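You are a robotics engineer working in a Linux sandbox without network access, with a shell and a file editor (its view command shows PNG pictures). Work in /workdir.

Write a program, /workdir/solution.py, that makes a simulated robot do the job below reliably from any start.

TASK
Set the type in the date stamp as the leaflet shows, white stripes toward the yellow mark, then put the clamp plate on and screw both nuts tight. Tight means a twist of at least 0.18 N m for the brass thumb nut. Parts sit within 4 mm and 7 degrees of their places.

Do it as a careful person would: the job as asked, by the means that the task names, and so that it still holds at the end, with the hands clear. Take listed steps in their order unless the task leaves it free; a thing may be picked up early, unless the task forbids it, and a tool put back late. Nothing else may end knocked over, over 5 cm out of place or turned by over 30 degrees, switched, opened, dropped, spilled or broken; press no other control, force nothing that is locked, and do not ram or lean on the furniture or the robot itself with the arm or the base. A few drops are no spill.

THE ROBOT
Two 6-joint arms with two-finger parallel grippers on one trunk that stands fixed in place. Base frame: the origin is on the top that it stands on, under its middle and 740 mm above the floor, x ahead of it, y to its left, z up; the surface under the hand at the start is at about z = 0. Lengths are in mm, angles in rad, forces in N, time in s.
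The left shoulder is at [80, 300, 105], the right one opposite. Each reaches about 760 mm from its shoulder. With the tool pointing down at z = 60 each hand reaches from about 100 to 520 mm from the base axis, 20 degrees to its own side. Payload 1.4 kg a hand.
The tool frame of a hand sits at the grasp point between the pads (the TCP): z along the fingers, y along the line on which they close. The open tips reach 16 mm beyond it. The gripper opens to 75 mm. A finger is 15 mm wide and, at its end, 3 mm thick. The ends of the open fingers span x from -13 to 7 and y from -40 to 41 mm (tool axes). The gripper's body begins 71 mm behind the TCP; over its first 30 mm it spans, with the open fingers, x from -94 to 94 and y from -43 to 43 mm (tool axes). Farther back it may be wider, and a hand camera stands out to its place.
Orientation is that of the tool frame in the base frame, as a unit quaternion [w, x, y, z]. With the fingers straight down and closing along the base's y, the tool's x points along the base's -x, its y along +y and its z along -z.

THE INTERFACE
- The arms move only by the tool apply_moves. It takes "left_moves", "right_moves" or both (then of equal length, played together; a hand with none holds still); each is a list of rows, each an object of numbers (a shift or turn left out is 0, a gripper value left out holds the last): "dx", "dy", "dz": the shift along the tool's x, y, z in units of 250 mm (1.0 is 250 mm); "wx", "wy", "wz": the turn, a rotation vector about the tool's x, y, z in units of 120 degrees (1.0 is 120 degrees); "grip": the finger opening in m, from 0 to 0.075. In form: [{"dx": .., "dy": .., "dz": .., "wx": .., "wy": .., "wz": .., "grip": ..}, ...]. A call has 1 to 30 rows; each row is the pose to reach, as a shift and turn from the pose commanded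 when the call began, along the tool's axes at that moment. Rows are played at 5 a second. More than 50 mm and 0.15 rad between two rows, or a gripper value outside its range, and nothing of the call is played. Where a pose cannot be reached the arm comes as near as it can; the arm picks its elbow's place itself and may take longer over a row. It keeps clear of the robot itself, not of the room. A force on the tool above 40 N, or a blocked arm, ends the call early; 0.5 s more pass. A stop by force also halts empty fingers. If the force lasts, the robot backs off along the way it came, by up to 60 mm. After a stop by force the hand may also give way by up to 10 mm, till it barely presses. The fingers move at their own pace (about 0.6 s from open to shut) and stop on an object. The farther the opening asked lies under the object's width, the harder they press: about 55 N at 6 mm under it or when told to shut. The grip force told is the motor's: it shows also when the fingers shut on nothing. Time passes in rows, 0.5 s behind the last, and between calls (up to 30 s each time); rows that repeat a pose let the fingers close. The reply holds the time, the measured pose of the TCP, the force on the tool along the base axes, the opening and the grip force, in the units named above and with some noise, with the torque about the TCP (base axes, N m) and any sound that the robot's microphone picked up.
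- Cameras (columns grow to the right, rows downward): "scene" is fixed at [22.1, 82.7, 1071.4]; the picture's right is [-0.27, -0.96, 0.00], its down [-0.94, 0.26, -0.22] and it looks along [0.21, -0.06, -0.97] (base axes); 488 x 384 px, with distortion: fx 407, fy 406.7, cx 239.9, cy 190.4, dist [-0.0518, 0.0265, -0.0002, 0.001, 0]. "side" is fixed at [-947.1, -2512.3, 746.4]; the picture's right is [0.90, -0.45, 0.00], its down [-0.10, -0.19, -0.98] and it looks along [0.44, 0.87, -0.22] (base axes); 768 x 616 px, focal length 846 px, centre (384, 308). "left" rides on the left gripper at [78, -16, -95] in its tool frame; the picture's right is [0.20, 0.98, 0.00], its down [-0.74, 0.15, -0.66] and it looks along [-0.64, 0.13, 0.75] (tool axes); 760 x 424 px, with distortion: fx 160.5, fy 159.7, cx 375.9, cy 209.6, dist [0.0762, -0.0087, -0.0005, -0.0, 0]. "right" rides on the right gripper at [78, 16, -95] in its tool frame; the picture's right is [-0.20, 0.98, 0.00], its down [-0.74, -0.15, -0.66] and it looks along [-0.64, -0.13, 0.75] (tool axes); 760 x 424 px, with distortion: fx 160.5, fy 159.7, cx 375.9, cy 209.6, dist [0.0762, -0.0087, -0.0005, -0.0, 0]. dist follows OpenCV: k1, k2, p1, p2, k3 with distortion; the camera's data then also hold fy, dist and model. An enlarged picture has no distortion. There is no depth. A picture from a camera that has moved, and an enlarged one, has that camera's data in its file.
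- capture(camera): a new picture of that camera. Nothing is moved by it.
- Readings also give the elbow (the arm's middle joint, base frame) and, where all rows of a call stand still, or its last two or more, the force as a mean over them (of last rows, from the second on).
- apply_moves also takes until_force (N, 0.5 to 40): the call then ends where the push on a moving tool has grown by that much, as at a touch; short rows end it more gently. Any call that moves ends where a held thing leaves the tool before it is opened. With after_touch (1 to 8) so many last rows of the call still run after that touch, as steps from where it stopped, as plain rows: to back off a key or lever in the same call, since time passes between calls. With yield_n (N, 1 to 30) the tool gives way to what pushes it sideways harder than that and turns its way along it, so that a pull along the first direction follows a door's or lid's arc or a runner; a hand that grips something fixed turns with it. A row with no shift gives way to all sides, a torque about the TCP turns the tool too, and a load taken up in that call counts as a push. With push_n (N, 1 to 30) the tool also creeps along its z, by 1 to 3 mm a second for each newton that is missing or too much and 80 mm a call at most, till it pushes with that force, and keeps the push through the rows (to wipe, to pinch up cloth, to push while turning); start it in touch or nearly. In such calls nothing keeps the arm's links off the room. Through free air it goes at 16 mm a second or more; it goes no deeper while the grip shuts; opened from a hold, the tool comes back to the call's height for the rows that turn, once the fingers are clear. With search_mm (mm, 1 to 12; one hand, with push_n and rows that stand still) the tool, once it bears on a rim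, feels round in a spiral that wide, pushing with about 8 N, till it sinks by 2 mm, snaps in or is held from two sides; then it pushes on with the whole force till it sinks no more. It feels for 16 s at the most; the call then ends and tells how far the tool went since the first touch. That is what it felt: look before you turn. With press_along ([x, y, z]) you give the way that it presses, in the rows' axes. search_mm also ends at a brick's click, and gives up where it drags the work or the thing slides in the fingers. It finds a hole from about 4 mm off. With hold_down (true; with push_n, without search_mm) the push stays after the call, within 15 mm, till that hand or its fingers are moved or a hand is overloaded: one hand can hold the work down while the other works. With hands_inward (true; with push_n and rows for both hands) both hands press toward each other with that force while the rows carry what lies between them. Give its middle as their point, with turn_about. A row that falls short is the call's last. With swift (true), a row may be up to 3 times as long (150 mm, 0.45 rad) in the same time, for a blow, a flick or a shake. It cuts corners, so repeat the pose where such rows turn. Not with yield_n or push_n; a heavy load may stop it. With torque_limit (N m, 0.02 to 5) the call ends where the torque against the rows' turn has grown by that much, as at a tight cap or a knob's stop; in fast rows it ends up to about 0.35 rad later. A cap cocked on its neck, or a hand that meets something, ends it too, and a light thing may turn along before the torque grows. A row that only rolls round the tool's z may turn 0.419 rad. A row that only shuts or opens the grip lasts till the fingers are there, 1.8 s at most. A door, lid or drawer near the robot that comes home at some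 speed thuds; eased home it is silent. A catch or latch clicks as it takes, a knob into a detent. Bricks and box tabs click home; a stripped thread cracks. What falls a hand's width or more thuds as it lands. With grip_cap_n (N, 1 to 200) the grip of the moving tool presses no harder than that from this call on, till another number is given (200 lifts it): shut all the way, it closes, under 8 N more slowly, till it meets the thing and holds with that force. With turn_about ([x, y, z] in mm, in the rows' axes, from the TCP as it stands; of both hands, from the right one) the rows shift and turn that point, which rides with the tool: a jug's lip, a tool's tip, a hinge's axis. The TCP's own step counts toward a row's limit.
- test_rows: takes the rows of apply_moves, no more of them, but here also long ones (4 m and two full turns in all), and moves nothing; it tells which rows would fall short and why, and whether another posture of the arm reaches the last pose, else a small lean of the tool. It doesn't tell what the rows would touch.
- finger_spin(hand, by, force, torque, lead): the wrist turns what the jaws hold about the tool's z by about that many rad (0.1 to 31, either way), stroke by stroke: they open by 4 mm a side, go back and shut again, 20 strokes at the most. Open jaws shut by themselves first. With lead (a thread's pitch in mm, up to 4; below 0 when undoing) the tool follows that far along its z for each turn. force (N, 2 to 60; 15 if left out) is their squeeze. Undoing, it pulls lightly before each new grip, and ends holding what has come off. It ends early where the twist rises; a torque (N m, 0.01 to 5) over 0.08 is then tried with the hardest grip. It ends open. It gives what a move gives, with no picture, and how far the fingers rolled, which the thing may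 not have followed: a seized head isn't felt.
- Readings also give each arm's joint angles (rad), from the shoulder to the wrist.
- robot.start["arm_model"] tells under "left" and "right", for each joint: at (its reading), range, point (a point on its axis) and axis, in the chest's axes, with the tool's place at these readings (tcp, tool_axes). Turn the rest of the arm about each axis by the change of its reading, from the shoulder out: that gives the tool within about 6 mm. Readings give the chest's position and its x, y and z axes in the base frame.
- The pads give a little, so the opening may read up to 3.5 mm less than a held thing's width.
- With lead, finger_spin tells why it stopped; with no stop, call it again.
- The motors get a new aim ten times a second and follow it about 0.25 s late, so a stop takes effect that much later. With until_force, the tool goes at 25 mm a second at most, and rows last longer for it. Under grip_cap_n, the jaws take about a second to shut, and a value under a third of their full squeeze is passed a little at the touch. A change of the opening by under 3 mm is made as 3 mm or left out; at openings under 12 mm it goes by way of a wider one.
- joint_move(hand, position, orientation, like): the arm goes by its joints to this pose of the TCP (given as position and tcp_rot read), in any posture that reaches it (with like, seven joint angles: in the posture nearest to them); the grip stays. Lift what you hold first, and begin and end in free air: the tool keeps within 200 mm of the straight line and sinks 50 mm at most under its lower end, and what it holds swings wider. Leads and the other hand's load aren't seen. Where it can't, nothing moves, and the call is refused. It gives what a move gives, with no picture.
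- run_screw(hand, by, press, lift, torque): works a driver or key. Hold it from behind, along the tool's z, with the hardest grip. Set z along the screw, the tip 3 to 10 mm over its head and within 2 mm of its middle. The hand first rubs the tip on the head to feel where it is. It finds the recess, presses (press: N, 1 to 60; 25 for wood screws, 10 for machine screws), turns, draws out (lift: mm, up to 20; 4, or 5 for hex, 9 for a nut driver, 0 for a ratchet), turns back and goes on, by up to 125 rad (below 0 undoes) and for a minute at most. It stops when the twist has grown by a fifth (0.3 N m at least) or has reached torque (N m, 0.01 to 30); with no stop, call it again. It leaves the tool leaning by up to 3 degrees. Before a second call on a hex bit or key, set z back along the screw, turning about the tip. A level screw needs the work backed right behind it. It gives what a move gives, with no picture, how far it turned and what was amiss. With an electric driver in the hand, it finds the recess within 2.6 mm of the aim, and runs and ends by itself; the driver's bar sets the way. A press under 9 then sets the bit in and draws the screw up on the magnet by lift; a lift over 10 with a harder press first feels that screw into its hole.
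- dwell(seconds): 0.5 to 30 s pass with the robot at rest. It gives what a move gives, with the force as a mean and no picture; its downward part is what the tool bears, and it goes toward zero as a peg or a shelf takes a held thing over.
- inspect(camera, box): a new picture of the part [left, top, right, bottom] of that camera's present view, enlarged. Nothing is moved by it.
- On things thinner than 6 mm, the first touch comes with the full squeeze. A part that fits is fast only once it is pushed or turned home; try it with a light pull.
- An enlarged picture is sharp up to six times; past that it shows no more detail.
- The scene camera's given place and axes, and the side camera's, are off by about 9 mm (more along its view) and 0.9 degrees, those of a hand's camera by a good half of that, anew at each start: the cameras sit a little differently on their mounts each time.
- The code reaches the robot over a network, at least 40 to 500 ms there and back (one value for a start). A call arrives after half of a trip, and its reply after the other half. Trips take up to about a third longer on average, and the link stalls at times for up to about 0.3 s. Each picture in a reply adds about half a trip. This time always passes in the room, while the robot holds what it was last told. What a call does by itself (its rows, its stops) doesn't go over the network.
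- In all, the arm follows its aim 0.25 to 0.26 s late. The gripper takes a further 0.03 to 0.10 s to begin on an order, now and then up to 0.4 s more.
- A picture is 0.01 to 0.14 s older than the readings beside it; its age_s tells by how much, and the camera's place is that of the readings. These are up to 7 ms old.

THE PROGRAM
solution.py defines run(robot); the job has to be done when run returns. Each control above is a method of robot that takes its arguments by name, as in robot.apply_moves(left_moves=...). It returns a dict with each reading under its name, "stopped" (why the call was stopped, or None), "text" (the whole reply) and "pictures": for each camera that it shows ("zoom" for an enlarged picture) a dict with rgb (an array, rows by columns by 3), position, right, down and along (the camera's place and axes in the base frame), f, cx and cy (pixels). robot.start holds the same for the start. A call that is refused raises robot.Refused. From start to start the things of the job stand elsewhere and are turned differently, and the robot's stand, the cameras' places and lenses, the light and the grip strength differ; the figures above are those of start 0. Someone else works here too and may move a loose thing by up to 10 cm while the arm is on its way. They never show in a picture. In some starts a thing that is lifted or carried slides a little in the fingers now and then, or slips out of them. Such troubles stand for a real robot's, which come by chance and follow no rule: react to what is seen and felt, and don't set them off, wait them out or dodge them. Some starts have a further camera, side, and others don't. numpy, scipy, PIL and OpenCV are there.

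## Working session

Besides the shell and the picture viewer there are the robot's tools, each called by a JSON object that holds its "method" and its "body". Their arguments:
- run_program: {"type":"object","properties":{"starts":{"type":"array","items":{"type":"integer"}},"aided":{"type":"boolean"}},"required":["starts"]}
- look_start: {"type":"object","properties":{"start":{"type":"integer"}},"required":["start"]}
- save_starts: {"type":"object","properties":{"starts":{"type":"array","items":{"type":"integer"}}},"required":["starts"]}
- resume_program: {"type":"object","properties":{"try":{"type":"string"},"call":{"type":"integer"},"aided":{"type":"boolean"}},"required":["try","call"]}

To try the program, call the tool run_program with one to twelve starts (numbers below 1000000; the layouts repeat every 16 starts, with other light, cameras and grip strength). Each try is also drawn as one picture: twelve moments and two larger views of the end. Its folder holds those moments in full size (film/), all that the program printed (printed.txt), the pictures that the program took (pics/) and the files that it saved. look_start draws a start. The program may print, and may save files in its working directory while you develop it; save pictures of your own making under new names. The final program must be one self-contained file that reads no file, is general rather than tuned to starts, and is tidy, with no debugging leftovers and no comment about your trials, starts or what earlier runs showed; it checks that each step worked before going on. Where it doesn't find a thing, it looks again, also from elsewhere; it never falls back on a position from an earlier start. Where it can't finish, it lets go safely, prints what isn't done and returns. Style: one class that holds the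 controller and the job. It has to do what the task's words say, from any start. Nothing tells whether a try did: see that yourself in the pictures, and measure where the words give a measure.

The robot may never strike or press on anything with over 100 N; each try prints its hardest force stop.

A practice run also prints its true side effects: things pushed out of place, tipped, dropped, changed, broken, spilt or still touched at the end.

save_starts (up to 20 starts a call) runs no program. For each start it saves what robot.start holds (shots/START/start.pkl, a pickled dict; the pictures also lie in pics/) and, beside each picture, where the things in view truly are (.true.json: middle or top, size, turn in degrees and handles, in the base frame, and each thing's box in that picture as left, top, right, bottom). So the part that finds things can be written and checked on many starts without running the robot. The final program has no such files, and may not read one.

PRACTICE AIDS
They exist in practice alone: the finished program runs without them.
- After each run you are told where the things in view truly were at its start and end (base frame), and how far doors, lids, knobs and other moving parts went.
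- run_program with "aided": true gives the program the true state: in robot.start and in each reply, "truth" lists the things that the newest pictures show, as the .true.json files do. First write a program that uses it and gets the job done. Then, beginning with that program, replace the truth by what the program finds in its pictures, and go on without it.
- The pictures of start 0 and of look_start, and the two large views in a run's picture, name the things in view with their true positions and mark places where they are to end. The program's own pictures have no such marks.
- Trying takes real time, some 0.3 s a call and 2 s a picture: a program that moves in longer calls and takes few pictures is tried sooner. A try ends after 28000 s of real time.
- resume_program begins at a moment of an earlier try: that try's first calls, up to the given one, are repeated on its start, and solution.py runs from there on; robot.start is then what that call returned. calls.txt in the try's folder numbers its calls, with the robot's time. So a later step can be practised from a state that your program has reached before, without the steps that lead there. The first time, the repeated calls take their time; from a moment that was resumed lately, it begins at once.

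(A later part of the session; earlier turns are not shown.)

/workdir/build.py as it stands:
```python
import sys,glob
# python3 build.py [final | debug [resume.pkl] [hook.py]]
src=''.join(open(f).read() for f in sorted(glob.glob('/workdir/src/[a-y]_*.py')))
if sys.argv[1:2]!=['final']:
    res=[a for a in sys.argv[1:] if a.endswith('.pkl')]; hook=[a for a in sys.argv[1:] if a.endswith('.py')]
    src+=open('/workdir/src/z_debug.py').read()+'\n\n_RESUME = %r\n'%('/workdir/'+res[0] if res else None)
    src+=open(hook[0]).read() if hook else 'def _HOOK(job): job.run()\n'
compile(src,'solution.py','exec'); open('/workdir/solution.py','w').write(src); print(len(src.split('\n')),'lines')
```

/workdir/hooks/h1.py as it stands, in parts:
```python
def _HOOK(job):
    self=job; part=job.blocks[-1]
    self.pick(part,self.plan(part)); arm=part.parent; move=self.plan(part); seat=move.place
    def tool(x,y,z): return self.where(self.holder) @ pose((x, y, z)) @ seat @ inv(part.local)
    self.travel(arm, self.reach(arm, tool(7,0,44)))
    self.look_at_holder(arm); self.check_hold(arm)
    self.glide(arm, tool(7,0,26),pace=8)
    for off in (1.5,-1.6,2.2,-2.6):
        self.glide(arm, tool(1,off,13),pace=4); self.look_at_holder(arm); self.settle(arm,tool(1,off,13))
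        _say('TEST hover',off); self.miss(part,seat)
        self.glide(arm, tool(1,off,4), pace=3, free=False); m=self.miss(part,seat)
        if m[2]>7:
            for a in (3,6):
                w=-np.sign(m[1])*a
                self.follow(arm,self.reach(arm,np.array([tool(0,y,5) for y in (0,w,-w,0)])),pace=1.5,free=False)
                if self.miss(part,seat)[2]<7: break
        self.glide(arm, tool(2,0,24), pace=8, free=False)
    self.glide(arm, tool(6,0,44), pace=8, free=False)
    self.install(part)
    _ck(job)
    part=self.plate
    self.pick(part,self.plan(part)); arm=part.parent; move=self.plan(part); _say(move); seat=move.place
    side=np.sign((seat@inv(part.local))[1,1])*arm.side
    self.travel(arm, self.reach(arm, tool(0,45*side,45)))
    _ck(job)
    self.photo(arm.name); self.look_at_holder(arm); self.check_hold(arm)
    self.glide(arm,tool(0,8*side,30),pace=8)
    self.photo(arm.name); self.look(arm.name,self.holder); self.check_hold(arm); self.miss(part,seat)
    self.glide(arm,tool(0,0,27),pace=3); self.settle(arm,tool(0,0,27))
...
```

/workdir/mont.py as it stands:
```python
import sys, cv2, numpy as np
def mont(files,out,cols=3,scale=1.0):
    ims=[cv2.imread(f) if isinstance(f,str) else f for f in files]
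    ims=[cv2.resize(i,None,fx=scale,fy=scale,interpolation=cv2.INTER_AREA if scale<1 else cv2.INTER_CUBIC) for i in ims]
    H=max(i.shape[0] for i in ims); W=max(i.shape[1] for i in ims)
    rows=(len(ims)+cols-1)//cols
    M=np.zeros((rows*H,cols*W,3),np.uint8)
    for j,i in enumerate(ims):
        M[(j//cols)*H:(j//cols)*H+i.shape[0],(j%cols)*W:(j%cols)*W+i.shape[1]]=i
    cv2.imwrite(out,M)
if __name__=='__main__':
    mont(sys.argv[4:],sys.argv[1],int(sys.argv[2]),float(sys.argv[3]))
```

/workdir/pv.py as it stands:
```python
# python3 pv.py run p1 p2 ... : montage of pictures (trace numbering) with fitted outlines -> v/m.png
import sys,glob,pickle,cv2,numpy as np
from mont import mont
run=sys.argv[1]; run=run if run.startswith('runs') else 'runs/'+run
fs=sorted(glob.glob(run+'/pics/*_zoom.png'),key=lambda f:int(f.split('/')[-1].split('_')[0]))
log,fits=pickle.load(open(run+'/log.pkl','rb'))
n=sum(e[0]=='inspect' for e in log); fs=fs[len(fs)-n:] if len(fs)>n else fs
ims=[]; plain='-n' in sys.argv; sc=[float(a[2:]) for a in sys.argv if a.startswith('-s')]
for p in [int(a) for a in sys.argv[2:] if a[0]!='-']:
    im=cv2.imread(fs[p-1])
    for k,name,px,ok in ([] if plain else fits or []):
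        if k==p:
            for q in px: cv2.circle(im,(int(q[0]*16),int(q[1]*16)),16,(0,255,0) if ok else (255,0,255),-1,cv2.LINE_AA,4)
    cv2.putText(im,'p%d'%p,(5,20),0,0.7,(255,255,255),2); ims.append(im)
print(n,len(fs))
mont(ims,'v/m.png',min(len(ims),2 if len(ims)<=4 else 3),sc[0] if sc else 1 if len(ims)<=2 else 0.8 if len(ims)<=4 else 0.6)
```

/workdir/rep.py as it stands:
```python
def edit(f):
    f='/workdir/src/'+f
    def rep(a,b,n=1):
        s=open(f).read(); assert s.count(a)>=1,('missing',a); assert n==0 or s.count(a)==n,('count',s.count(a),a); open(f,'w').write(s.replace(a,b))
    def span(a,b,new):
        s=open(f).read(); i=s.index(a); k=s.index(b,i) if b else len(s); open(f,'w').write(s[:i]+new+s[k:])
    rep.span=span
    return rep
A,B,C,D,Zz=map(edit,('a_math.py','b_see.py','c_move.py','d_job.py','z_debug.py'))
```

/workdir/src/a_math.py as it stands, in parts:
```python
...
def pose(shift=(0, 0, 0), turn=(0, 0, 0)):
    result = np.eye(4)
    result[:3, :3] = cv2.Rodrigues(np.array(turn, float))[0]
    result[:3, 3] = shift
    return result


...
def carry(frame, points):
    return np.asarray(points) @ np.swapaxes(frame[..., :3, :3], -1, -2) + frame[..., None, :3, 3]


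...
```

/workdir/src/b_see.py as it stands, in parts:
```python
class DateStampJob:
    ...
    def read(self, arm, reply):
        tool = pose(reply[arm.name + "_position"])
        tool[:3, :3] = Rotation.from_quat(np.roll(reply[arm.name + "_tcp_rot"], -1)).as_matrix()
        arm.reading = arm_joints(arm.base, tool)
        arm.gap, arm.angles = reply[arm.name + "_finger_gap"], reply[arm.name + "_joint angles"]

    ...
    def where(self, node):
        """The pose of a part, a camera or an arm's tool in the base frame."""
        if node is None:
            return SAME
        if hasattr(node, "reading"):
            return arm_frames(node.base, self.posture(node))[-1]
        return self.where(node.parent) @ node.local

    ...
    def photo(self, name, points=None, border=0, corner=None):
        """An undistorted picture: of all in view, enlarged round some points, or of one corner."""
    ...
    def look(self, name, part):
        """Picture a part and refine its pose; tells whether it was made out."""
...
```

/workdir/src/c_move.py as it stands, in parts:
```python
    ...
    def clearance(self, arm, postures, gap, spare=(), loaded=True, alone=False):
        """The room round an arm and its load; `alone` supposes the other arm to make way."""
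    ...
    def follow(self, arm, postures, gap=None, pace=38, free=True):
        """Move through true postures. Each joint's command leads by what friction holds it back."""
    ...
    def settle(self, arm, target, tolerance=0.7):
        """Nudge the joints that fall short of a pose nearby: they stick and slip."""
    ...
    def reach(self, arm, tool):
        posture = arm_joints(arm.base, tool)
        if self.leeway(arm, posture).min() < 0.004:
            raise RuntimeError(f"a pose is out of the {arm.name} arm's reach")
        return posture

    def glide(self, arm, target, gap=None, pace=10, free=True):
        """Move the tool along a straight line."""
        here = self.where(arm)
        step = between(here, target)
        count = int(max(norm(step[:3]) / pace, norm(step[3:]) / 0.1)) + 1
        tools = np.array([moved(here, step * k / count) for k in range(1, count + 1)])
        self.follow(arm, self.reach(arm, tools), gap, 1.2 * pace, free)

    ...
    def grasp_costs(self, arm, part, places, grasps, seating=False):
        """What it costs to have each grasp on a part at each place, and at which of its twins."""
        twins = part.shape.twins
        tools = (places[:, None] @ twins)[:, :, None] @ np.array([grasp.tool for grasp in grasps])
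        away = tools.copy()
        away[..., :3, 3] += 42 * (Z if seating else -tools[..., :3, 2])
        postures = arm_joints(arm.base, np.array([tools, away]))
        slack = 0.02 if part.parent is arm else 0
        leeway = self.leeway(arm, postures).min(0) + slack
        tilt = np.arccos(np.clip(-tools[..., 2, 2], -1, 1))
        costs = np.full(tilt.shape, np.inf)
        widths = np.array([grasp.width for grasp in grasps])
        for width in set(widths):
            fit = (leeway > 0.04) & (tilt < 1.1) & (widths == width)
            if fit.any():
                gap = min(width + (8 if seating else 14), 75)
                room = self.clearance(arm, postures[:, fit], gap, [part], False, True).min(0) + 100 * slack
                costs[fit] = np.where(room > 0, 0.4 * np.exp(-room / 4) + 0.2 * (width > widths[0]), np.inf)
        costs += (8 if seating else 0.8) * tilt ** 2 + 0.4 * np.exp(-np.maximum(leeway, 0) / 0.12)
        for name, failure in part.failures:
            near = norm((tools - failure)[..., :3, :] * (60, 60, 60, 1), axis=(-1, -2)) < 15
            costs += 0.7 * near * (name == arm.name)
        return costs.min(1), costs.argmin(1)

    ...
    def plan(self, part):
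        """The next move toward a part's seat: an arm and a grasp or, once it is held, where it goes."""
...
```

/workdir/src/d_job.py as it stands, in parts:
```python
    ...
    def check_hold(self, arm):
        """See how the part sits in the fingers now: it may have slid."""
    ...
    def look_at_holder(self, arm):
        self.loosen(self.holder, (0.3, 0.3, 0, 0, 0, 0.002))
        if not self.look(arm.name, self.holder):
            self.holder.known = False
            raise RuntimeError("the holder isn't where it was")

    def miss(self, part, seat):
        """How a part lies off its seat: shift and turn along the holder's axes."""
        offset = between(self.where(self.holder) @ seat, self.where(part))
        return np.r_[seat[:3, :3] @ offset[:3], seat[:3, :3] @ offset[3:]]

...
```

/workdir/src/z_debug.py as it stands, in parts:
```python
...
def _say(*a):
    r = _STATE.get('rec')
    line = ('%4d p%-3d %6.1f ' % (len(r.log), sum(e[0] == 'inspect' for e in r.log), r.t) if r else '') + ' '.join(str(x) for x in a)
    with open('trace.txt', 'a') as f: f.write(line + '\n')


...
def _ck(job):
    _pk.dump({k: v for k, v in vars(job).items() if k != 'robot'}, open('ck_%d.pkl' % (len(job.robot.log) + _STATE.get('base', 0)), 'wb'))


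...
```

{"method": "resume_program", "body": {"try": "012_start0", "call": 312}}

```text
start 0: the program ran to its end; ended at 448 s after 50 calls; force stops 0; side effects: none; picture: runs/015_start0/film.png
truly, at the start (base frame, mm): type holder middle [228.0, -118.0, 24.0], turned 6.0 degrees; red word block middle [346.0, 195.0, 17.0], turned -168.0 degrees; red day block middle [154.0, -296.0, 17.0], turned -116.0 degrees; red month block middle [467.0, 222.0, 17.0], turned -11.0 degrees; red year block middle [442.0, -394.0, 17.0], turned 132.0 degrees; blue word block middle [388.0, -358.0, 17.0], turned 81.0 degrees; blue day block middle [137.0, -32.0, 17.0], turned 34.0 degrees; blue month block middle [208.0, -363.0, 17.0], turned -119.0 degrees; blue year block middle [339.0, 28.0, 17.0], turned -135.0 degrees; clamp plate middle [427.0, -133.0, 4.0], turned -85.0 degrees; brass thumb nut middle [239.0, -22.0, 7.0], turned 37.0 degrees; brass thumb nut middle [299.0, -377.0, 7.0], turned 62.0 degrees; date stamp leaflet middle [603.0, -245.0, 133.0], turned -89.0 degrees
truly, at the end (base frame, mm): type holder middle [228.0, -118.0, 24.0], turned 6.0 degrees; red word block middle [267.0, -99.0, 37.0], turned 6.0 degrees; red day block middle [235.0, -103.0, 37.0], turned 6.0 degrees; red month block middle [211.0, -105.0, 37.0], turned 6.0 degrees; red year block middle [179.0, -108.0, 37.0], turned 6.0 degrees; blue word block middle [270.0, -128.0, 37.0], turned 6.0 degrees; blue day block middle [238.0, -133.0, 37.0], turned 6.0 degrees; blue month block middle [214.0, -135.0, 37.0], turned 6.0 degrees; blue year block middle [182.0, -137.0, 37.0], turned 6.0 degrees; clamp plate middle [427.0, -133.0, 4.0], turned -85.0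 degrees; brass thumb nut middle [239.0, -22.0, 7.0], turned 37.0 degrees; brass thumb nut middle [299.0, -377.0, 7.0], turned 62.0 degrees; date stamp leaflet middle [603.0, -245.0, 133.0], turned -89.0 degrees
Traceback (most recent call last):
  File "solution.py", line 1581, in run
    _HOOK(job)
    ~~~~~^^^^^
  File "solution.py", line 1612, in _HOOK
    self.pick(part,self.plan(part)); arm=part.parent; move=self.plan(part); _say(move); seat=move.place
    ~~~~~~~~~^^^^^^^^^^^^^^^^^^^^^^
  File "solution.py", line 1527, in f
    r = orig(self, *a, **k)
  File "solution.py", line 1316, in pick
    arm, gap = grasp.arm, min(grasp.width + 16, 75)
               ^^^^^^^^^
AttributeError: 'NoneType' object has no attribute 'arm'

sim 447 s, wall 98 s, 50 calls
```

```bash
cd /workdir; cut -c1-190 runs/015_start0/trace.txt | grep -v "^  File\|^    \S\|look\|fit b" | sed -n '16,120p'
```

```text
  13 p4    391.4    hold [ -5.6   0.2  31.    0.4 179.6  -0.1]
  14 p4    393.8     follow right [ 273.1 -120.2   76.1] err [ 0.2  0.7 -1.4] mrad [ 2.  3.  2. -5. -2.  7.] [1 1 1 0 0 1] gap 13.2 F [-2.3, -1.9, -0.6]
  15 p4    395.4     follow right [ 267.1 -119.9   64.7] err [0.4 0.4 0.2] mrad [ 2. -2.  0. -2. -4.  5.] [1 0 1 0 0 1] gap 13.2 F [4.2, 1.7, 1.2]
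  16 p5    395.4     fit holder right sup 0.94 share 0.41 surp 0.6 [ 0.7  0.8 -0.1  0.1 -0.1 -0. ]
  16 p5    395.4     settle right [-0.1  0.2  0. ] [-0.1  0.2 -0.1] lag [-2. 11. -5.  4.  5. -4.]
  16 p5    395.4 TEST hover 1.5
  16 p5    395.4    miss blue word block [ 0.94  1.27 13.06 -0.12 -0.17 -0.07]
  17 p5    397.5     follow right [ 266.4 -119.3   60.4] err [-0.3  1.   4.9] mrad [  5. -10.  -9.  12.  -4.   6.] [1 1 1 0 1 1] gap 13.2 F [-0.8, -1.2, 4.6]
  17 p5    397.5    miss blue word block [ 1.04  2.51  8.92  0.01 -0.46 -0.03]
  18 p5    400.7     follow right [ 267.3 -120.2   60.2] err [1.3 1.7 3.7] mrad [-1. -6. -9.  4.  6.  1.] [0 0 1 0 1 0] gap 13.2 F [2.3, 2.7, 2.9]
  18 p5    400.7    miss blue word block [ 1.71  1.77  8.7   0.57 -0.38 -0.13]
  19 p5    405.3     follow right [ 266.2 -123.4   56.9] err [ 0.2 -1.5  0.4] mrad [  2.  -0.  -2.   6. -14.   7.] [0 0 1 1 0 0] gap 13.2 F [4.5, 4.2, 0.4]
  19 p5    405.3    miss blue word block [ 0.12 -2.    5.42 -0.78 -0.19 -0.26]
  20 p5    406.6     follow right [ 268.3 -122.1   75.6] err [ 0.3 -0.6  0.1] mrad [ 1.  2. -3.  4. -5. -1.] [0 0 0 1 1 0] gap 13.2 F [-1.4, 0.2, -3.1]
  21 p5    408.0     follow right [ 267.4 -123.8   65.3] err [ 0.2 -0.5  0.7] mrad [ 2. -7.  4. -3. -6. -0.] [0 0 1 0 1 0] gap 13.2 F [3.0, 1.4, 0.6]
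  22 p6    408.0     fit holder right sup 0.99 share 0.44 surp 0.6 [ 0.3 -0.8  0.1 -0.   0.  -0.2]
  23 p6    409.5     settle right [-0.2 -0.   0.6] [ 0.3 -0.1 -0.2] lag [  4. -10.  10.  -5.  -5.   6.]
  23 p6    409.5 TEST hover -1.6
  23 p6    409.5    miss blue word block [ 0.74 -1.47 13.62  0.27  0.09 -0.16]
  24 p6    411.1     follow right [ 268.6 -122.7   55.1] err [ 1.4  0.7 -0.4] mrad [-2.  3. -2. -4.  1.  1.] [0 1 1 0 0 0] gap 13.2 F [2.4, 1.5, 2.4]
  24 p6    411.1    miss blue word block [ 2.6  -1.    3.58  0.14 -0.13 -0.16]
  25 p6    412.5     follow right [ 268.3 -121.    76.5] err [0.3 0.7 1. ] mrad [ 0.  2. -6.  4.  3. -5.] [1 0 0 1 0 0] gap 13.2 F [-0.8, 0.3, -2.3]
  26 p6    414.1     follow right [ 266.3 -119.1   63.7] err [-0.4  0.5 -0.8] mrad [ 2.  1.  2. -3. -1.  3.] [1 1 1 0 0 1] gap 13.2 F [1.1, -0.8, 2.7]
  27 p7    414.1     fit holder right sup 0.98 share 0.43 surp 0.5 [-0.6  0.7 -0.2  0.1  0.1  0.2]
  27 p7    414.1     settle right [-0.1  0.2 -0.5] [-0.1  0.1 -0.1] lag [ -1. -11.  -2.   4.   7.  -5.]
  27 p7    414.1 TEST hover 2.2
  27 p7    414.1    miss blue word block [ 0.93  1.99 12.47 -0.06 -0.08 -0.12]
  28 p7    416.0     follow right [ 267.4 -118.9   60.2] err [0.7 0.7 4.7] mrad [  1.  -3. -16.  17.  -1.   3.] [1 1 1 0 0 1] gap 13.2 F [3.9, 0.4, 8.2]
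  28 p7    416.0    miss blue word block [ 1.84  2.73  8.69  0.   -0.13 -0.13]
  29 p7    419.2     follow right [ 268.1 -121.1   60.4] err [2.1 0.9 3.9] mrad [-1. -8. -8.  3. -1.  1.] [0 0 1 0 0 0] gap 13.2 F [2.4, 2.5, 1.7]
  29 p7    419.2    miss blue word block [ 2.57  0.7   9.01  0.3  -0.72 -0.13]
  30 p7    423.8     follow right [ 266.7 -123.6   56.5] err [ 0.7 -1.7 -0.1] mrad [  2.   2.  -2.   4. -14.   2.] [0 0 1 1 0 0] gap 13.2 F [3.0, 2.7, -0.5]
  30 p7    423.8    miss blue word block [ 0.58 -2.19  4.96 -0.82 -0.2  -0.03]
  31 p7    425.1     follow right [ 269.3 -121.8   76.7] err [ 1.3 -0.3  1.2] mrad [-1.  2. -8.  6. -5.  1.] [0 0 0 1 1 0] gap 13.2 F [-2.3, -0.7, -3.4]
  32 p7    426.8     follow right [ 267.3 -123.4   66. ] err [-0.   0.9  1.5] mrad [ 5. -5. -1.  1. -6.  8.] [0 0 1 0 1 0] gap 13.2 F [3.2, 3.6, 0.2]
  33 p8    426.8     fit holder right sup 0.99 share 0.41 surp 0.9 [ 0.9 -1.   0.2 -0.  -0.1 -0.2]
  34 p8    428.2     settle right [ 0.1 -0.   0.1] [ 0.1  0.  -0.2] lag [ 8. -9. -4.  6. -9. 12.]
  34 p8    428.2 TEST hover -2.6
  34 p8    428.2    miss blue word block [ 1.12 -2.5  13.14  0.12 -0.03 -0.16]
  35 p8    429.8     follow right [ 267.6 -124.5   60. ] err [ 0.3 -0.1  4.5] mrad [ -2.  -5. -12.  16.   2.   1.] [0 1 1 0 1 0] gap 13.2 F [2.3, 2.4, 6.2]
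  35 p8    429.8    miss blue word block [ 1.24 -2.68  8.53  0.12 -0.03 -0.16]
  36 p8    433.0     follow right [ 265.7 -120.2   56.4] err [-0.3  1.8 -0.2] mrad [ 4.  2. -1. -2.  2.  7.] [1 1 0 0 1 1] gap 13.2 F [-1.5, -4.0, 0.7]
  36 p8    433.0    miss blue word block [-0.03  1.9   4.85  0.15 -0.03 -0.16]
  37 p8    434.4     follow right [ 266.9 -121.6   76.2] err [-1.2  0.1  0.7] mrad [ 1. -5.  4.  0.  2.  4.] [0 0 0 1 1 0] gap 13.2 F [-0.4, 0.3, -1.8]
  38 p8    435.8     follow right [ 272.  -120.4   94.5] err [-0.   0.5 -1. ] mrad [ 0.  0.  4. -5.  2.  3.] [0 1 0 1 1 0] gap 13.2 F [-3.1, -0.6, -2.4]
  38 p8    435.8 INSTALL blue word block call 350 offsets [array([ 2.2,  0.5, -0.2,  4. ,  1.3, -1.3]), array([ 2.3, -0.3, -0.2, -1.3, -0.8, -0.5])]
  38 p8    435.8  plan blue word block {'seated': np.True_, 'place': array([ 41.5, -15. ,  20. ,   0. ,   0. ,   0. ])}
  38 p8    435.8  > insert_block right
  39 p8    436.8     follow right [ 272.4 -120.1   94.7] err [-0.6  0.7 -0.8] mrad [ 1.  0.  3. -3.  3.  4.] [0 1 0 1 1 0] gap 13.2 F [-3.1, -1.0, -1.7]
  40 p9    436.8     fit holder right sup 1.00 share 0.50 surp 0.3 [-0.6 -0.5  0.3 -0.   0.1 -0.1]
  41 p10   436.8    hold [ -5.7   0.2  31.1   0.3 179.6  -0. ]
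  42 p10   439.2     follow right [ 273.9 -120.8   77.5] err [ 1.   0.3 -0.1] mrad [-2.  3. -3. -0.  1. -0.] [0 1 1 0 1 0] gap 13.2 F [-0.1, -0.2, 2.0]
  43 p10   440.8     follow right [ 266.4 -121.    65. ] err [0.1 1.1 0.4] mrad [ 2. -1. -1. -2.  2.  1.] [1 0 1 0 1 1] gap 13.2 F [3.1, 2.2, 0.8]
  44 p11   440.8     fit holder right sup 0.91 share 0.48 surp 1.2 [-0.2  1.7  0.   0.1 -0.   0.2]
  44 p11   440.8     settle right [0.1 0.2 0.4] [ 0.1  0.1 -0.1] lag [ 1. 10. -5.  3. -4. -3.]
  44 p11   440.8    miss blue word block [ 0.41 -0.17 13.4   0.1  -0.11 -0.1 ]
  45 p11   442.7     follow right [ 266.2 -121.4   57.7] err [0.  0.5 1.1] mrad [ 1.  2. -7.  7.  1. -0.] [1 1 1 0 1 1] gap 13.2 F [-0.2, -0.4, 1.7]
  45 p11   442.7    miss blue word block [ 0.29  0.44  6.14 -0.03  0.13  0.06]
  46 p11   444.1     follow right [ 265.9 -121.5   50.8] err [-0.3  0.4  0.2] mrad [ 2.  2. -3.  3.  1.  0.] [1 1 1 0 1 1] gap 13.2 F [1.1, -0.1, 1.8]
  46 p11   444.1    miss blue word block [-0.05  0.44 -0.77 -0.03  0.13  0.06]
  47 p11   445.3     grip right 23.2 23.0
  48 p11   447.0     follow right [ 265.4 -121.1   92.6] err [-0.5  0.4  0.6] mrad [ 2. -3.  1. -0.  1. -0.] [1 0 0 1 1 1] gap 23.0 F [-1.1, -1.7, -3.7]
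  49 p12   447.0     fit holder right sup 1.00 share 0.52 surp 0.3 [-0.4 -0.7  0.  -0.1  0.1  0. ]
  50 p13   447.0    miss blue word block [-0.42  0.03 -0.88 -0.88  0.36 -0.09]
  50 p13   447.0  plan clamp plate None
  50 p13   447.0  > pick clamp plate
  50 p13   447.0 Traceback (most recent call last):
               ^^^^^^^^^
AttributeError: 'NoneType' object has no attribute 'arm'

  50 p13   447.0 PRINT Traceback (most recent call last):
               ^^^^^^^^^
AttributeError: 'NoneType' object has no attribute 'arm'

  50 p13   447.0 END [('holder', True, None, array([ 228.3, -112.5,    0.5,   -0.3,    0.1,    7.9])), ('red day block', True, 'holder', array([235.6, -96.3,  19.7,  -0. ,   0.3,   7.3])), (
```

```bash
cd /workdir; ls runs/015_start0/*.pkl; python3 - <<'E'
from rep import *
C('''                room = self.clearance(arm, postures[:, fit], gap, [part], False, True).min(0) + 100 * slack''','''                room = self.clearance(arm, postures[:, fit], gap, spare, False, True).min(0) + 100 * slack''')
C('''        widths = np.array([grasp.width for grasp in grasps])
''','''        widths = np.array([grasp.width for grasp in grasps])
        spare = [part, self.holder, self.plate] if seating and part not in self.blocks else [part]
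''')
s=open('hooks/h1.py').read()
s='''def _HOOK(job):
    self=job
    def tool(x,y,z): return self.where(self.holder) @ pose((x, y, z)) @ seat @ inv(part.local)
'''+s[s.index("    part=self.plate"):]
open('hooks/h2.py','w').write(s)
E
python3 build.py debug runs/015_start0/ck_362.pkl hooks/h2.py; tail -2 runs/015_start0/calls.txt
```

```text
runs/015_start0/ck_350.pkl
runs/015_start0/ck_362.pkl
runs/015_start0/log.pkl
1613 lines
361 447.2 s inspect
362 447.8 s inspect
```

{"method": "resume_program", "body": {"try": "015_start0", "call": 362}}

```text
start 0: the program ran to its end; ended at 473 s after 21 calls; force stops 0; side effects: stamp clamp is still touched; picture: runs/016_start0/film.png
truly, at the start (base frame, mm): type holder middle [228.0, -118.0, 24.0], turned 6.0 degrees; red word block middle [346.0, 195.0, 17.0], turned -168.0 degrees; red day block middle [154.0, -296.0, 17.0], turned -116.0 degrees; red month block middle [467.0, 222.0, 17.0], turned -11.0 degrees; red year block middle [442.0, -394.0, 17.0], turned 132.0 degrees; blue word block middle [388.0, -358.0, 17.0], turned 81.0 degrees; blue day block middle [137.0, -32.0, 17.0], turned 34.0 degrees; blue month block middle [208.0, -363.0, 17.0], turned -119.0 degrees; blue year block middle [339.0, 28.0, 17.0], turned -135.0 degrees; clamp plate middle [427.0, -133.0, 4.0], turned -85.0 degrees; brass thumb nut middle [239.0, -22.0, 7.0], turned 37.0 degrees; brass thumb nut middle [299.0, -377.0, 7.0], turned 62.0 degrees; date stamp leaflet middle [603.0, -245.0, 133.0], turned -89.0 degrees
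truly, at the end (base frame, mm): type holder middle [228.0, -118.0, 24.0], turned 6.0 degrees; red word block middle [267.0, -99.0, 37.0], turned 6.0 degrees; red day block middle [235.0, -103.0, 37.0], turned 6.0 degrees; red month block middle [211.0, -105.0, 37.0], turned 6.0 degrees; red year block middle [179.0, -108.0, 37.0], turned 6.0 degrees; blue word block middle [270.0, -128.0, 37.0], turned 6.0 degrees; blue day block middle [238.0, -133.0, 37.0], turned 6.0 degrees; blue month block middle [214.0, -135.0, 37.0], turned 6.0 degrees; blue year block middle [182.0, -137.0, 37.0], turned 6.0 degrees; clamp plate middle [228.0, -116.0, 59.0], turned -174.0 degrees; brass thumb nut middle [239.0, -22.0, 7.0], turned 37.0 degrees; brass thumb nut middle [299.0, -377.0, 7.0], turned 62.0 degrees; date stamp leaflet middle [603.0, -245.0, 133.0], turned -89.0 degrees
Traceback (most recent call last):
  File "solution.py", line 1582, in run
    _HOOK(job)
    ~~~~~^^^^^
  File "solution.py", line 1604, in _HOOK
    self.photo(arm.name); self.check_hold(arm); self.miss(part,seat)
                          ~~~~~~~~~~~~~~~^^^^^
  File "solution.py", line 1528, in f
    r = orig(self, *a, **k)
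  File "solution.py", line 1369, in check_hold
    raise RuntimeError(f"the {part.name} isn't in the fingers as it should be")
RuntimeError: the clamp plate isn't in the fingers as it should be

sim 472 s, wall 33 s, 21 calls
```

```bash
cd /workdir; cut -c1-190 runs/016_start0/trace.txt | grep -v "^  File\|^    \S"
```

```text
   0 p0      0.0  plan clamp plate ('right', array([   0. ,   -0. ,   17.5, -180. ,    0. ,    0. ]), 58)
   0 p0      0.0  > pick clamp plate
   1 p0    451.9     follow right [ 428.  -117.8   60.7] err [-0.1  2.5  0.7] mrad [ 4.  2. -7.  2.  2.  2.] [0 1 1 0 1 0] gap 73.6 F [3.7, 2.7, 1.8]
   2 p1    451.9     fit clamp plate right sup 0.80 share 0.90 surp 0.8 [ 0.2 -0.4  1.7  0.1 -0.1 -0.1]
   2 p1    451.9    look right clamp plate True [ 428.2 -120.3    0.6    0.    -0.1  -83.2] facing 0
   3 p1    453.8     follow right [ 428.3 -119.7   28.3] err [0.1 0.6 1.3] mrad [ 0. -0. -5.  5.  2. -0.] [0 1 1 0 0 0] gap 73.6 F [0.4, 0.5, 1.2]
   4 p1    455.2     follow right [ 428.4 -119.8   18.8] err [0.2 0.5 0.8] mrad [-0.  0. -4.  3.  2. -1.] [0 1 1 0 0 0] gap 73.6 F [0.1, 1.1, 1.2]
   5 p1    456.9     grip right 0 57.4
   6 p1    458.1     follow right [ 426.  -121.6   20.5] err [-2.2 -1.3 -5.5] mrad [-0.  5. 14. -8.  1. -1.] [0 0 0 1 0 0] gap 57.4 F [-0.6, -0.4, -3.1]
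   7 p1    459.5     follow right [ 427.  -121.7   53.4] err [-1.1 -1.5 -6.7] mrad [-2. 16.  3.  1.  0. -2.] [0 0 0 1 0 0] gap 57.4 F [-1.7, 0.2, -4.3]
   8 p2    459.5     fit clamp plate right sup 0.86 share 0.82 surp 0.4 [ 1.  -0.  -0.   0.   0.2  0. ]
   8 p2    459.5    hold [ -1.3   0.   18.1 180.   -0.    0.2]
   8 p2    459.5  plan clamp plate {'seated': np.True_, 'place': array([  0.,   0.,  30.,   0.,   0., 180.])}
   8 p2    459.5 namespace(seated=np.True_, place=array([[-1., -0.,  0.,  0.],
       [ 0., -1.,  0.,  0.],
       [ 0.,  0.,  1., 30.],
       [ 0.,  0.,  0.,  1.]]))
   9 p2    463.8     follow right [ 233.4 -156.8   90.7] err [-2.8 -0.4 -3.1] mrad [  7.  -5.  18. -10.  -4.   8.] [1 1 1 0 0 1] gap 57.4 F [2.6, 1.3, -0.3]
  11 p4    463.8     fit holder right sup 0.94 share 0.51 surp 0.3 [ 0.1 -0.2  0.3  0.  -0.2 -0. ]
  11 p4    463.8    look right holder True [ 228.3 -112.6    0.5   -0.3    0.1    7.9] facing 12.0
  12 p5    463.8     fit clamp plate right sup 0.74 share 0.82 surp 0.2 [ 0.1  0.1 -0.1 -0.   0.  -0. ]
  12 p5    463.8    hold [  -1.5   -0.    18.2 -180.     0.    -0.1]
  13 p5    467.1     follow right [ 231.3 -119.2   76.2] err [ 0.3  0.7 -2.5] mrad [  4.   1.   8. -13.  -5.   3.] [1 1 0 0 1 1] gap 57.4 F [-1.7, -3.7, -2.6]
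  15 p7    467.1     fit holder right sup 0.81 share 0.31 surp 0.6 [-0.4  0.8  0.2  0.1  0.2 -0. ]
  15 p7    467.1    look right holder True [ 228.4 -112.5    0.5   -0.3    0.1    7.9] facing 12.0
  16 p8    467.1     fit clamp plate right sup 0.75 share 0.82 surp 0.2 [-0.2 -0.1  0.1 -0.  -0.1 -0. ]
  16 p8    467.1    hold [  -1.2    0.    18.2 -180.    -0.    -0.1]
  16 p8    467.1    miss clamp plate [ 0.53 -7.83 27.4  -0.18 -0.37  0.16]
  17 p8    469.9     follow right [ 229.9 -111.9   73.2] err [ 0.1  0.1 -2.4] mrad [  5.  -0.   9. -12.  -9.   2.] [1 1 0 0 1 1] gap 57.4 F [-2.2, -2.1, -2.3]
  19 p8    471.9     settle right [-0.  -0.3 -1.5] [ 0.1 -0.4 -0.2] lag [  3.  17.  -4. -16. -11.  -3.]
  21 p10   471.9     fit clamp plate right sup 0.54 share 0.82 surp 0.7 [-0.6  0.1 -0.1 -0.1 -0.1 -0. ]
  21 p10   471.9     fit clamp plate right sup 0.54 share 0.83 surp 0.6 [-2.6  0.2 -0.5 -0.2 -0.4 -0.1]
  21 p10   471.9 Traceback (most recent call last):
                          ~~~~~~~~~~~~~~~^^^^^
RuntimeError: the clamp plate isn't in the fingers as it should be

  21 p10   471.9 PRINT Traceback (most recent call last):
                          ~~~~~~~~~~~~~~~^^^^^
RuntimeError: the clamp plate isn't in the fingers as it should be

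  21 p10   471.9 END [('holder', True, None, array([ 228.4, -112.5,    0.5,   -0.3,    0.1,    7.9])), ('red day block', True, 'holder', array([235.7, -96.3,  19.7,  -0. ,   0.3,   7.3])), (
```

```bash
cd /workdir; python3 pv.py 016_start0 1 4 7 10 -s1
```

```text
10 10
```

View /workdir/v/m.png

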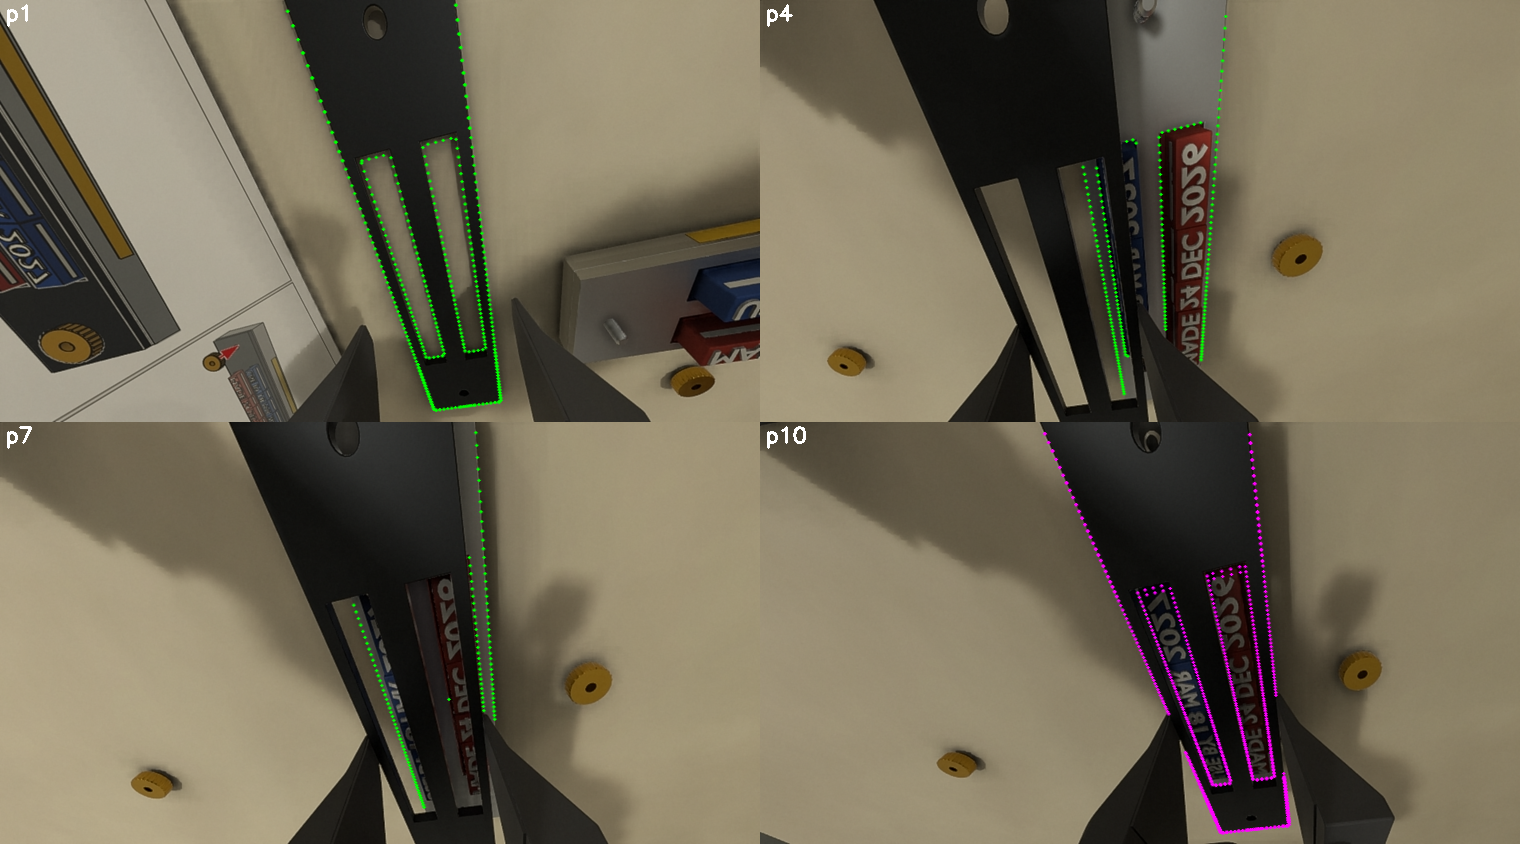

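```bash
cd /workdir; ls runs/016_start0/*.pkl; cat > hooks/h3.py <<'E'
def _HOOK(job):
    self=job; part=self.plate; arm=part.parent; seat=self.plan(part).place
    def tool(x,y,z,w=0): return self.where(self.holder) @ pose((x, y, z),w*Z) @ seat @ inv(part.local)
    side=np.sign((seat@inv(part.local))[1,1])*arm.side
    self.look_at_holder(arm); self.check_hold(arm)
    for ox,oy,ow in ((0,0,0),(0,1.5,0),(1.5,0,0),(0,-1,0.012),(0,0,0)):
        self.glide(arm,tool(0,8*side,32),pace=8)
        self.look(arm.name,self.holder)
        self.glide(arm,tool(ox,oy,28,ow),pace=3); self.settle(arm,tool(ox,oy,28,ow),0.5)
        _say('TEST',ox,oy,ow); self.miss(part,seat)
        for z in (19,12,0):
            self.glide(arm,tool(ox,oy,z,ow),pace=3,free=False); m=self.miss(part,seat)
            if m[2]>z+1.8:
                self.photo(arm.name,carry(self.where(part),part.shape.corners))
                for path in ([(0,3,0),(0,-3,0)],[(3,0,0),(-3,0,0)],[(0,0,0.025),(0,0,-0.025)],[(0,6,0),(0,-6,0)],[(6,0,0),(-6,0,0)]):
                    _say('RUB',path[0])
                    self.follow(arm,self.reach(arm,np.array([tool(a,b,z,c) for a,b,c in [(0,0,0),*path,(0,0,0)]])),pace=1.5,free=False)
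                    m=self.miss(part,seat)
                    if m[2]<z+1.5: break
                else: break
    
        self.photo(arm.name,carry(self.where(part),part.shape.corners))
        _ck(job)
        self.glide(arm,tool(0,0,32),pace=5,free=False)
E
python3 build.py debug runs/016_start0/ck_371.pkl hooks/h3.py
```

```text
runs/016_start0/ck_371.pkl
runs/016_start0/log.pkl
1616 lines
```

{"method": "resume_program", "body": {"try": "016_start0", "call": 371}}

```text
start 0: the program ran to its end; ended at 532 s after 57 calls; force stops 0; side effects: stamp clamp is still touched; picture: runs/017_start0/film.png
truly, at the start (base frame, mm): type holder middle [228.0, -118.0, 24.0], turned 6.0 degrees; red word block middle [346.0, 195.0, 17.0], turned -168.0 degrees; red day block middle [154.0, -296.0, 17.0], turned -116.0 degrees; red month block middle [467.0, 222.0, 17.0], turned -11.0 degrees; red year block middle [442.0, -394.0, 17.0], turned 132.0 degrees; blue word block middle [388.0, -358.0, 17.0], turned 81.0 degrees; blue day block middle [137.0, -32.0, 17.0], turned 34.0 degrees; blue month block middle [208.0, -363.0, 17.0], turned -119.0 degrees; blue year block middle [339.0, 28.0, 17.0], turned -135.0 degrees; clamp plate middle [427.0, -133.0, 4.0], turned -85.0 degrees; brass thumb nut middle [239.0, -22.0, 7.0], turned 37.0 degrees; brass thumb nut middle [299.0, -377.0, 7.0], turned 62.0 degrees; date stamp leaflet middle [603.0, -245.0, 133.0], turned -89.0 degrees
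truly, at the end (base frame, mm): type holder middle [228.0, -118.0, 24.0], turned 6.0 degrees; red word block middle [267.0, -99.0, 37.0], turned 6.0 degrees; red day block middle [235.0, -102.0, 37.0], turned 6.0 degrees; red month block middle [212.0, -105.0, 37.0], turned 6.0 degrees; red year block middle [180.0, -108.0, 37.0], turned 6.0 degrees; blue word block middle [270.0, -129.0, 37.0], turned 6.0 degrees; blue day block middle [238.0, -132.0, 37.0], turned 6.0 degrees; blue month block middle [215.0, -135.0, 37.0], turned 6.0 degrees; blue year block middle [183.0, -138.0, 37.0], turned 6.0 degrees; clamp plate middle [229.0, -118.0, 65.0], turned -175.0 degrees; brass thumb nut middle [239.0, -22.0, 7.0], turned 37.0 degrees; brass thumb nut middle [299.0, -377.0, 7.0], turned 62.0 degrees; date stamp leaflet middle [603.0, -245.0, 133.0], turned -89.0 degrees
sim 532 s, wall 103 s, 57 calls
```

```bash
cd /workdir; cut -c1-170 runs/017_start0/trace.txt | grep -v "^  File\|^    \S\|look" | sed -e 's/follow.*err/err/' -e 's/mrad.*F/F/' -e 's/clamp plate//'
```

```text
   0 p0      0.0  plan  {'seated': np.True_, 'place': array([  0.,   0.,  30.,   0.,   0., 180.])}
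   1 p1      0.0     fit holder right sup 0.94 share 0.51 surp 0.2 [-0.  -0.2  0.1 -0.  -0.1 -0. ]
   2 p2      0.0     fit  right sup 0.75 share 0.82 surp 0.2 [ 0.1  0.1 -0.1 -0.   0.  -0. ]
   2 p2      0.0    hold [  -1.4   -0.    18.2 -180.     0.    -0.1]
   3 p2    466.8     err [ 0.5  0.9 -2.9] F [-1.0, -2.4, -1.9]
   4 p3    466.8     fit holder right sup 0.85 share 0.36 surp 0.4 [0.  0.6 0.5 0.1 0.1 0. ]
   5 p3    468.6     err [ 0.2 -0.4 -3.4] F [-1.6, -3.0, -3.0]
   7 p3    470.6     settle right [-0.1 -0.1 -1. ] [-0.  -0.1  0.2] lag [ -2.  13.  -3. -15. -12.   3.]
   7 p3    470.6 TEST 0 0 0
   7 p3    470.6    miss  [-0.14  0.14 27.01 -0.01  0.06  0.16]
   8 p3    472.0     err [-0.6 -0.3 -3.4] F [2.0, 1.2, -0.3]
   8 p3    472.0    miss  [-0.64 -0.29 15.58 -0.24  0.19  0.39]
   9 p3    473.2     err [-0.1  0.7 -1.6] F [0.6, -0.7, -0.5]
   9 p3    473.2    miss  [ 0.02  0.64 10.4  -0.12  0.07  0.05]
  10 p3    474.8     err [-0.5  0.8  0.2] F [2.0, 0.5, 3.6]
  10 p3    474.8    miss  [-0.37  0.78  0.2  -0.13 -0.05  0.16]
  12 p4    477.4     err [ 1.5  0.9 -1.1] F [-0.4, 0.1, -4.4]
  13 p4    478.6     err [-0.7  0.5 -1.4] F [2.8, 2.4, -1.8]
  14 p5    478.6     fit holder right sup 1.00 share 0.34 surp 0.6 [-0.3 -1.   0.3 -0.2  0.1 -0.2]
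  15 p5    480.5     err [ 1.9  0.7 -2. ] F [-2.5, -3.8, -3.0]
  19 p5    484.7     settle right [ 0.4 -0.5 -1.2] [0.2 0.  0.2] lag [ 4. 13. 15. -4. -5.  4.]
  19 p5    484.7 TEST 0 1.5 0
  19 p5    484.7    miss  [ 0.36  2.08 26.82  0.17 -0.01  0.21]
  20 p5    486.1     err [-0.2 -0.1 -2. ] F [-1.0, -1.3, -1.4]
  20 p5    486.1    miss  [-0.29  1.39 16.98 -0.27  0.13 -0.02]
  21 p5    487.3     err [-0.2 -0.2 -1.9] F [2.3, 1.1, 0.2]
  21 p5    487.3    miss  [-0.3   1.24 10.07 -0.27  0.24 -0.13]
  22 p5    488.9     err [ 0.2 -0.3  0.3] F [1.1, 0.6, 4.8]
  22 p5    488.9    miss  [ 0.1   1.08  0.27 -0.28  0.13 -0.13]
  24 p6    491.5     err [ 0.7  0.7 -1.3] F [-0.9, -0.5, -4.8]
  25 p6    492.7     err [-1.2  0.6 -1.1] F [0.7, 2.0, -3.2]
  26 p7    492.7     fit holder right sup 0.99 share 0.34 surp 0.3 [-0.3 -0.4  0.2 -0.2  0.  -0.1]
  27 p7    494.6     err [ 0.8  0.6 -0.8] F [-4.0, -2.6, -3.8]
  30 p7    497.5     settle right [-0.2 -0.2 -0.6] [ 0.  -0.1 -0.1] lag [ -2.  16.  -3. -13.  -7.  -3.]
  30 p7    497.5 TEST 1.5 0 0
  30 p7    497.5    miss  [ 1.25  0.22 27.45  0.04  0.08 -0.07]
  31 p7    498.9     err [-0.4  1.3 -0.5] F [0.1, 0.5, -0.3]
  31 p7    498.9    miss  [ 1.28  1.37 18.48  0.15 -0.16  0.04]
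  32 p7    500.3     err [-0.4 -0.1 -1. ] F [-0.4, 0.0, 0.1]
  32 p7    500.3    miss  [ 1.07 -0.02 10.95  0.04 -0.04 -0.08]
  33 p7    501.9     err [-0.6  0.2  0.2] F [0.8, 0.7, 1.9]
  33 p7    501.9    miss  [ 0.97  0.29  0.24  0.04 -0.04 -0.08]
  35 p8    504.6     err [ 1.3  0.4 -0.2] F [0.8, 1.6, -3.9]
  36 p8    505.7     err [-0.2  0.3 -0.9] F [2.1, 2.6, -0.6]
  37 p9    505.7     fit holder right sup 0.98 share 0.34 surp 0.3 [ 0.1 -0.4  0.4 -0.1 -0.  -0. ]
  38 p9    507.6     err [-0.2  1.6 -0.7] F [-0.3, -2.5, -2.6]
  40 p9    509.6     settle right [ 0.1 -0.3 -0.3] [-0.1 -0.   0.1] lag [  7.  14.  15. -12.   4.  10.]
  40 p9    509.6 TEST 0 -1 0.012
  40 p9    509.6    miss  [ 0.11 -0.68 27.7  -0.05  0.01  0.82]
  41 p9    511.0     err [1.7 0.1 0.3] F [-0.9, 0.9, 0.3]
  41 p9    511.0    miss  [ 1.81 -1.19 19.32 -0.07 -0.22  0.7 ]
  42 p9    512.4     err [-0.1  0.5  2. ] F [0.8, 0.1, 1.6]
  42 p9    512.4    miss  [-0.03 -0.5  13.99  0.18  0.11  0.71]
  43 p10   512.4 RUB (0, 3, 0)
  44 p10   515.6     err [ 0.8  0.5 -0.6] F [-2.0, -2.6, -2.9]
  44 p10   515.6    miss  [ 0.95  0.31 11.41 -0.17 -0.2  -0.  ]
  45 p10   517.2     err [1.5 0.7 0.4] F [1.8, 2.5, 0.8]
  45 p10   517.2    miss  [ 1.69 -0.57  0.41 -0.08 -0.33  0.46]
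  47 p11   519.8     err [ 1.4  0.2 -0.5] F [-0.5, -0.6, -4.9]
  48 p11   521.0     err [-0.7  0.2 -0.5] F [4.0, 4.1, -1.4]
  49 p12   521.0     fit holder right sup 1.00 share 0.35 surp 0.4 [ 0.2 -0.7 -0.2 -0.2  0.1 -0.1]
  50 p12   522.9     err [ 0.6  0.8 -0.2] F [-3.5, -3.9, -3.5]
  52 p12   524.9     settle right [-0.2  0.1 -0.8] [ 0.1  0.1 -0.2] lag [  6.  11.   1. -12. -11.  -0.]
  52 p12   524.9 TEST 0 0 0
  52 p12   524.9    miss  [-0.18 -0.03 27.22  0.06 -0.06 -0.23]
  53 p12   526.3     err [ 0.3 -0.7 -0.4] F [0.2, 0.4, 0.1]
  53 p12   526.3    miss  [ 0.27 -0.71 18.62  0.04 -0.17  0.11]
  54 p12   527.7     err [-0.2 -0.  -0.9] F [1.7, 2.5, -0.9]
  54 p12   527.7    miss  [-0.23  0.02 11.09  0.07  0.17 -0.46]
  55 p12   529.3     err [0.3 0.6 0.8] F [0.1, 0.0, -0.6]
  55 p12   529.3    miss  [ 0.42  0.61  0.83  0.17 -0.18 -0.35]
  57 p13   532.0     err [ 0.5 -0.2 -0.7] F [-2.5, -0.7, -4.7]
  57 p13   532.0 END [('holder', True, None, array([ 228.6, -112.3,    0.5,   -0.3,    0.1,    7.9])), ('red day block', True, 'holder', array([235.9, -96. ,  19.7,  -0. 
```

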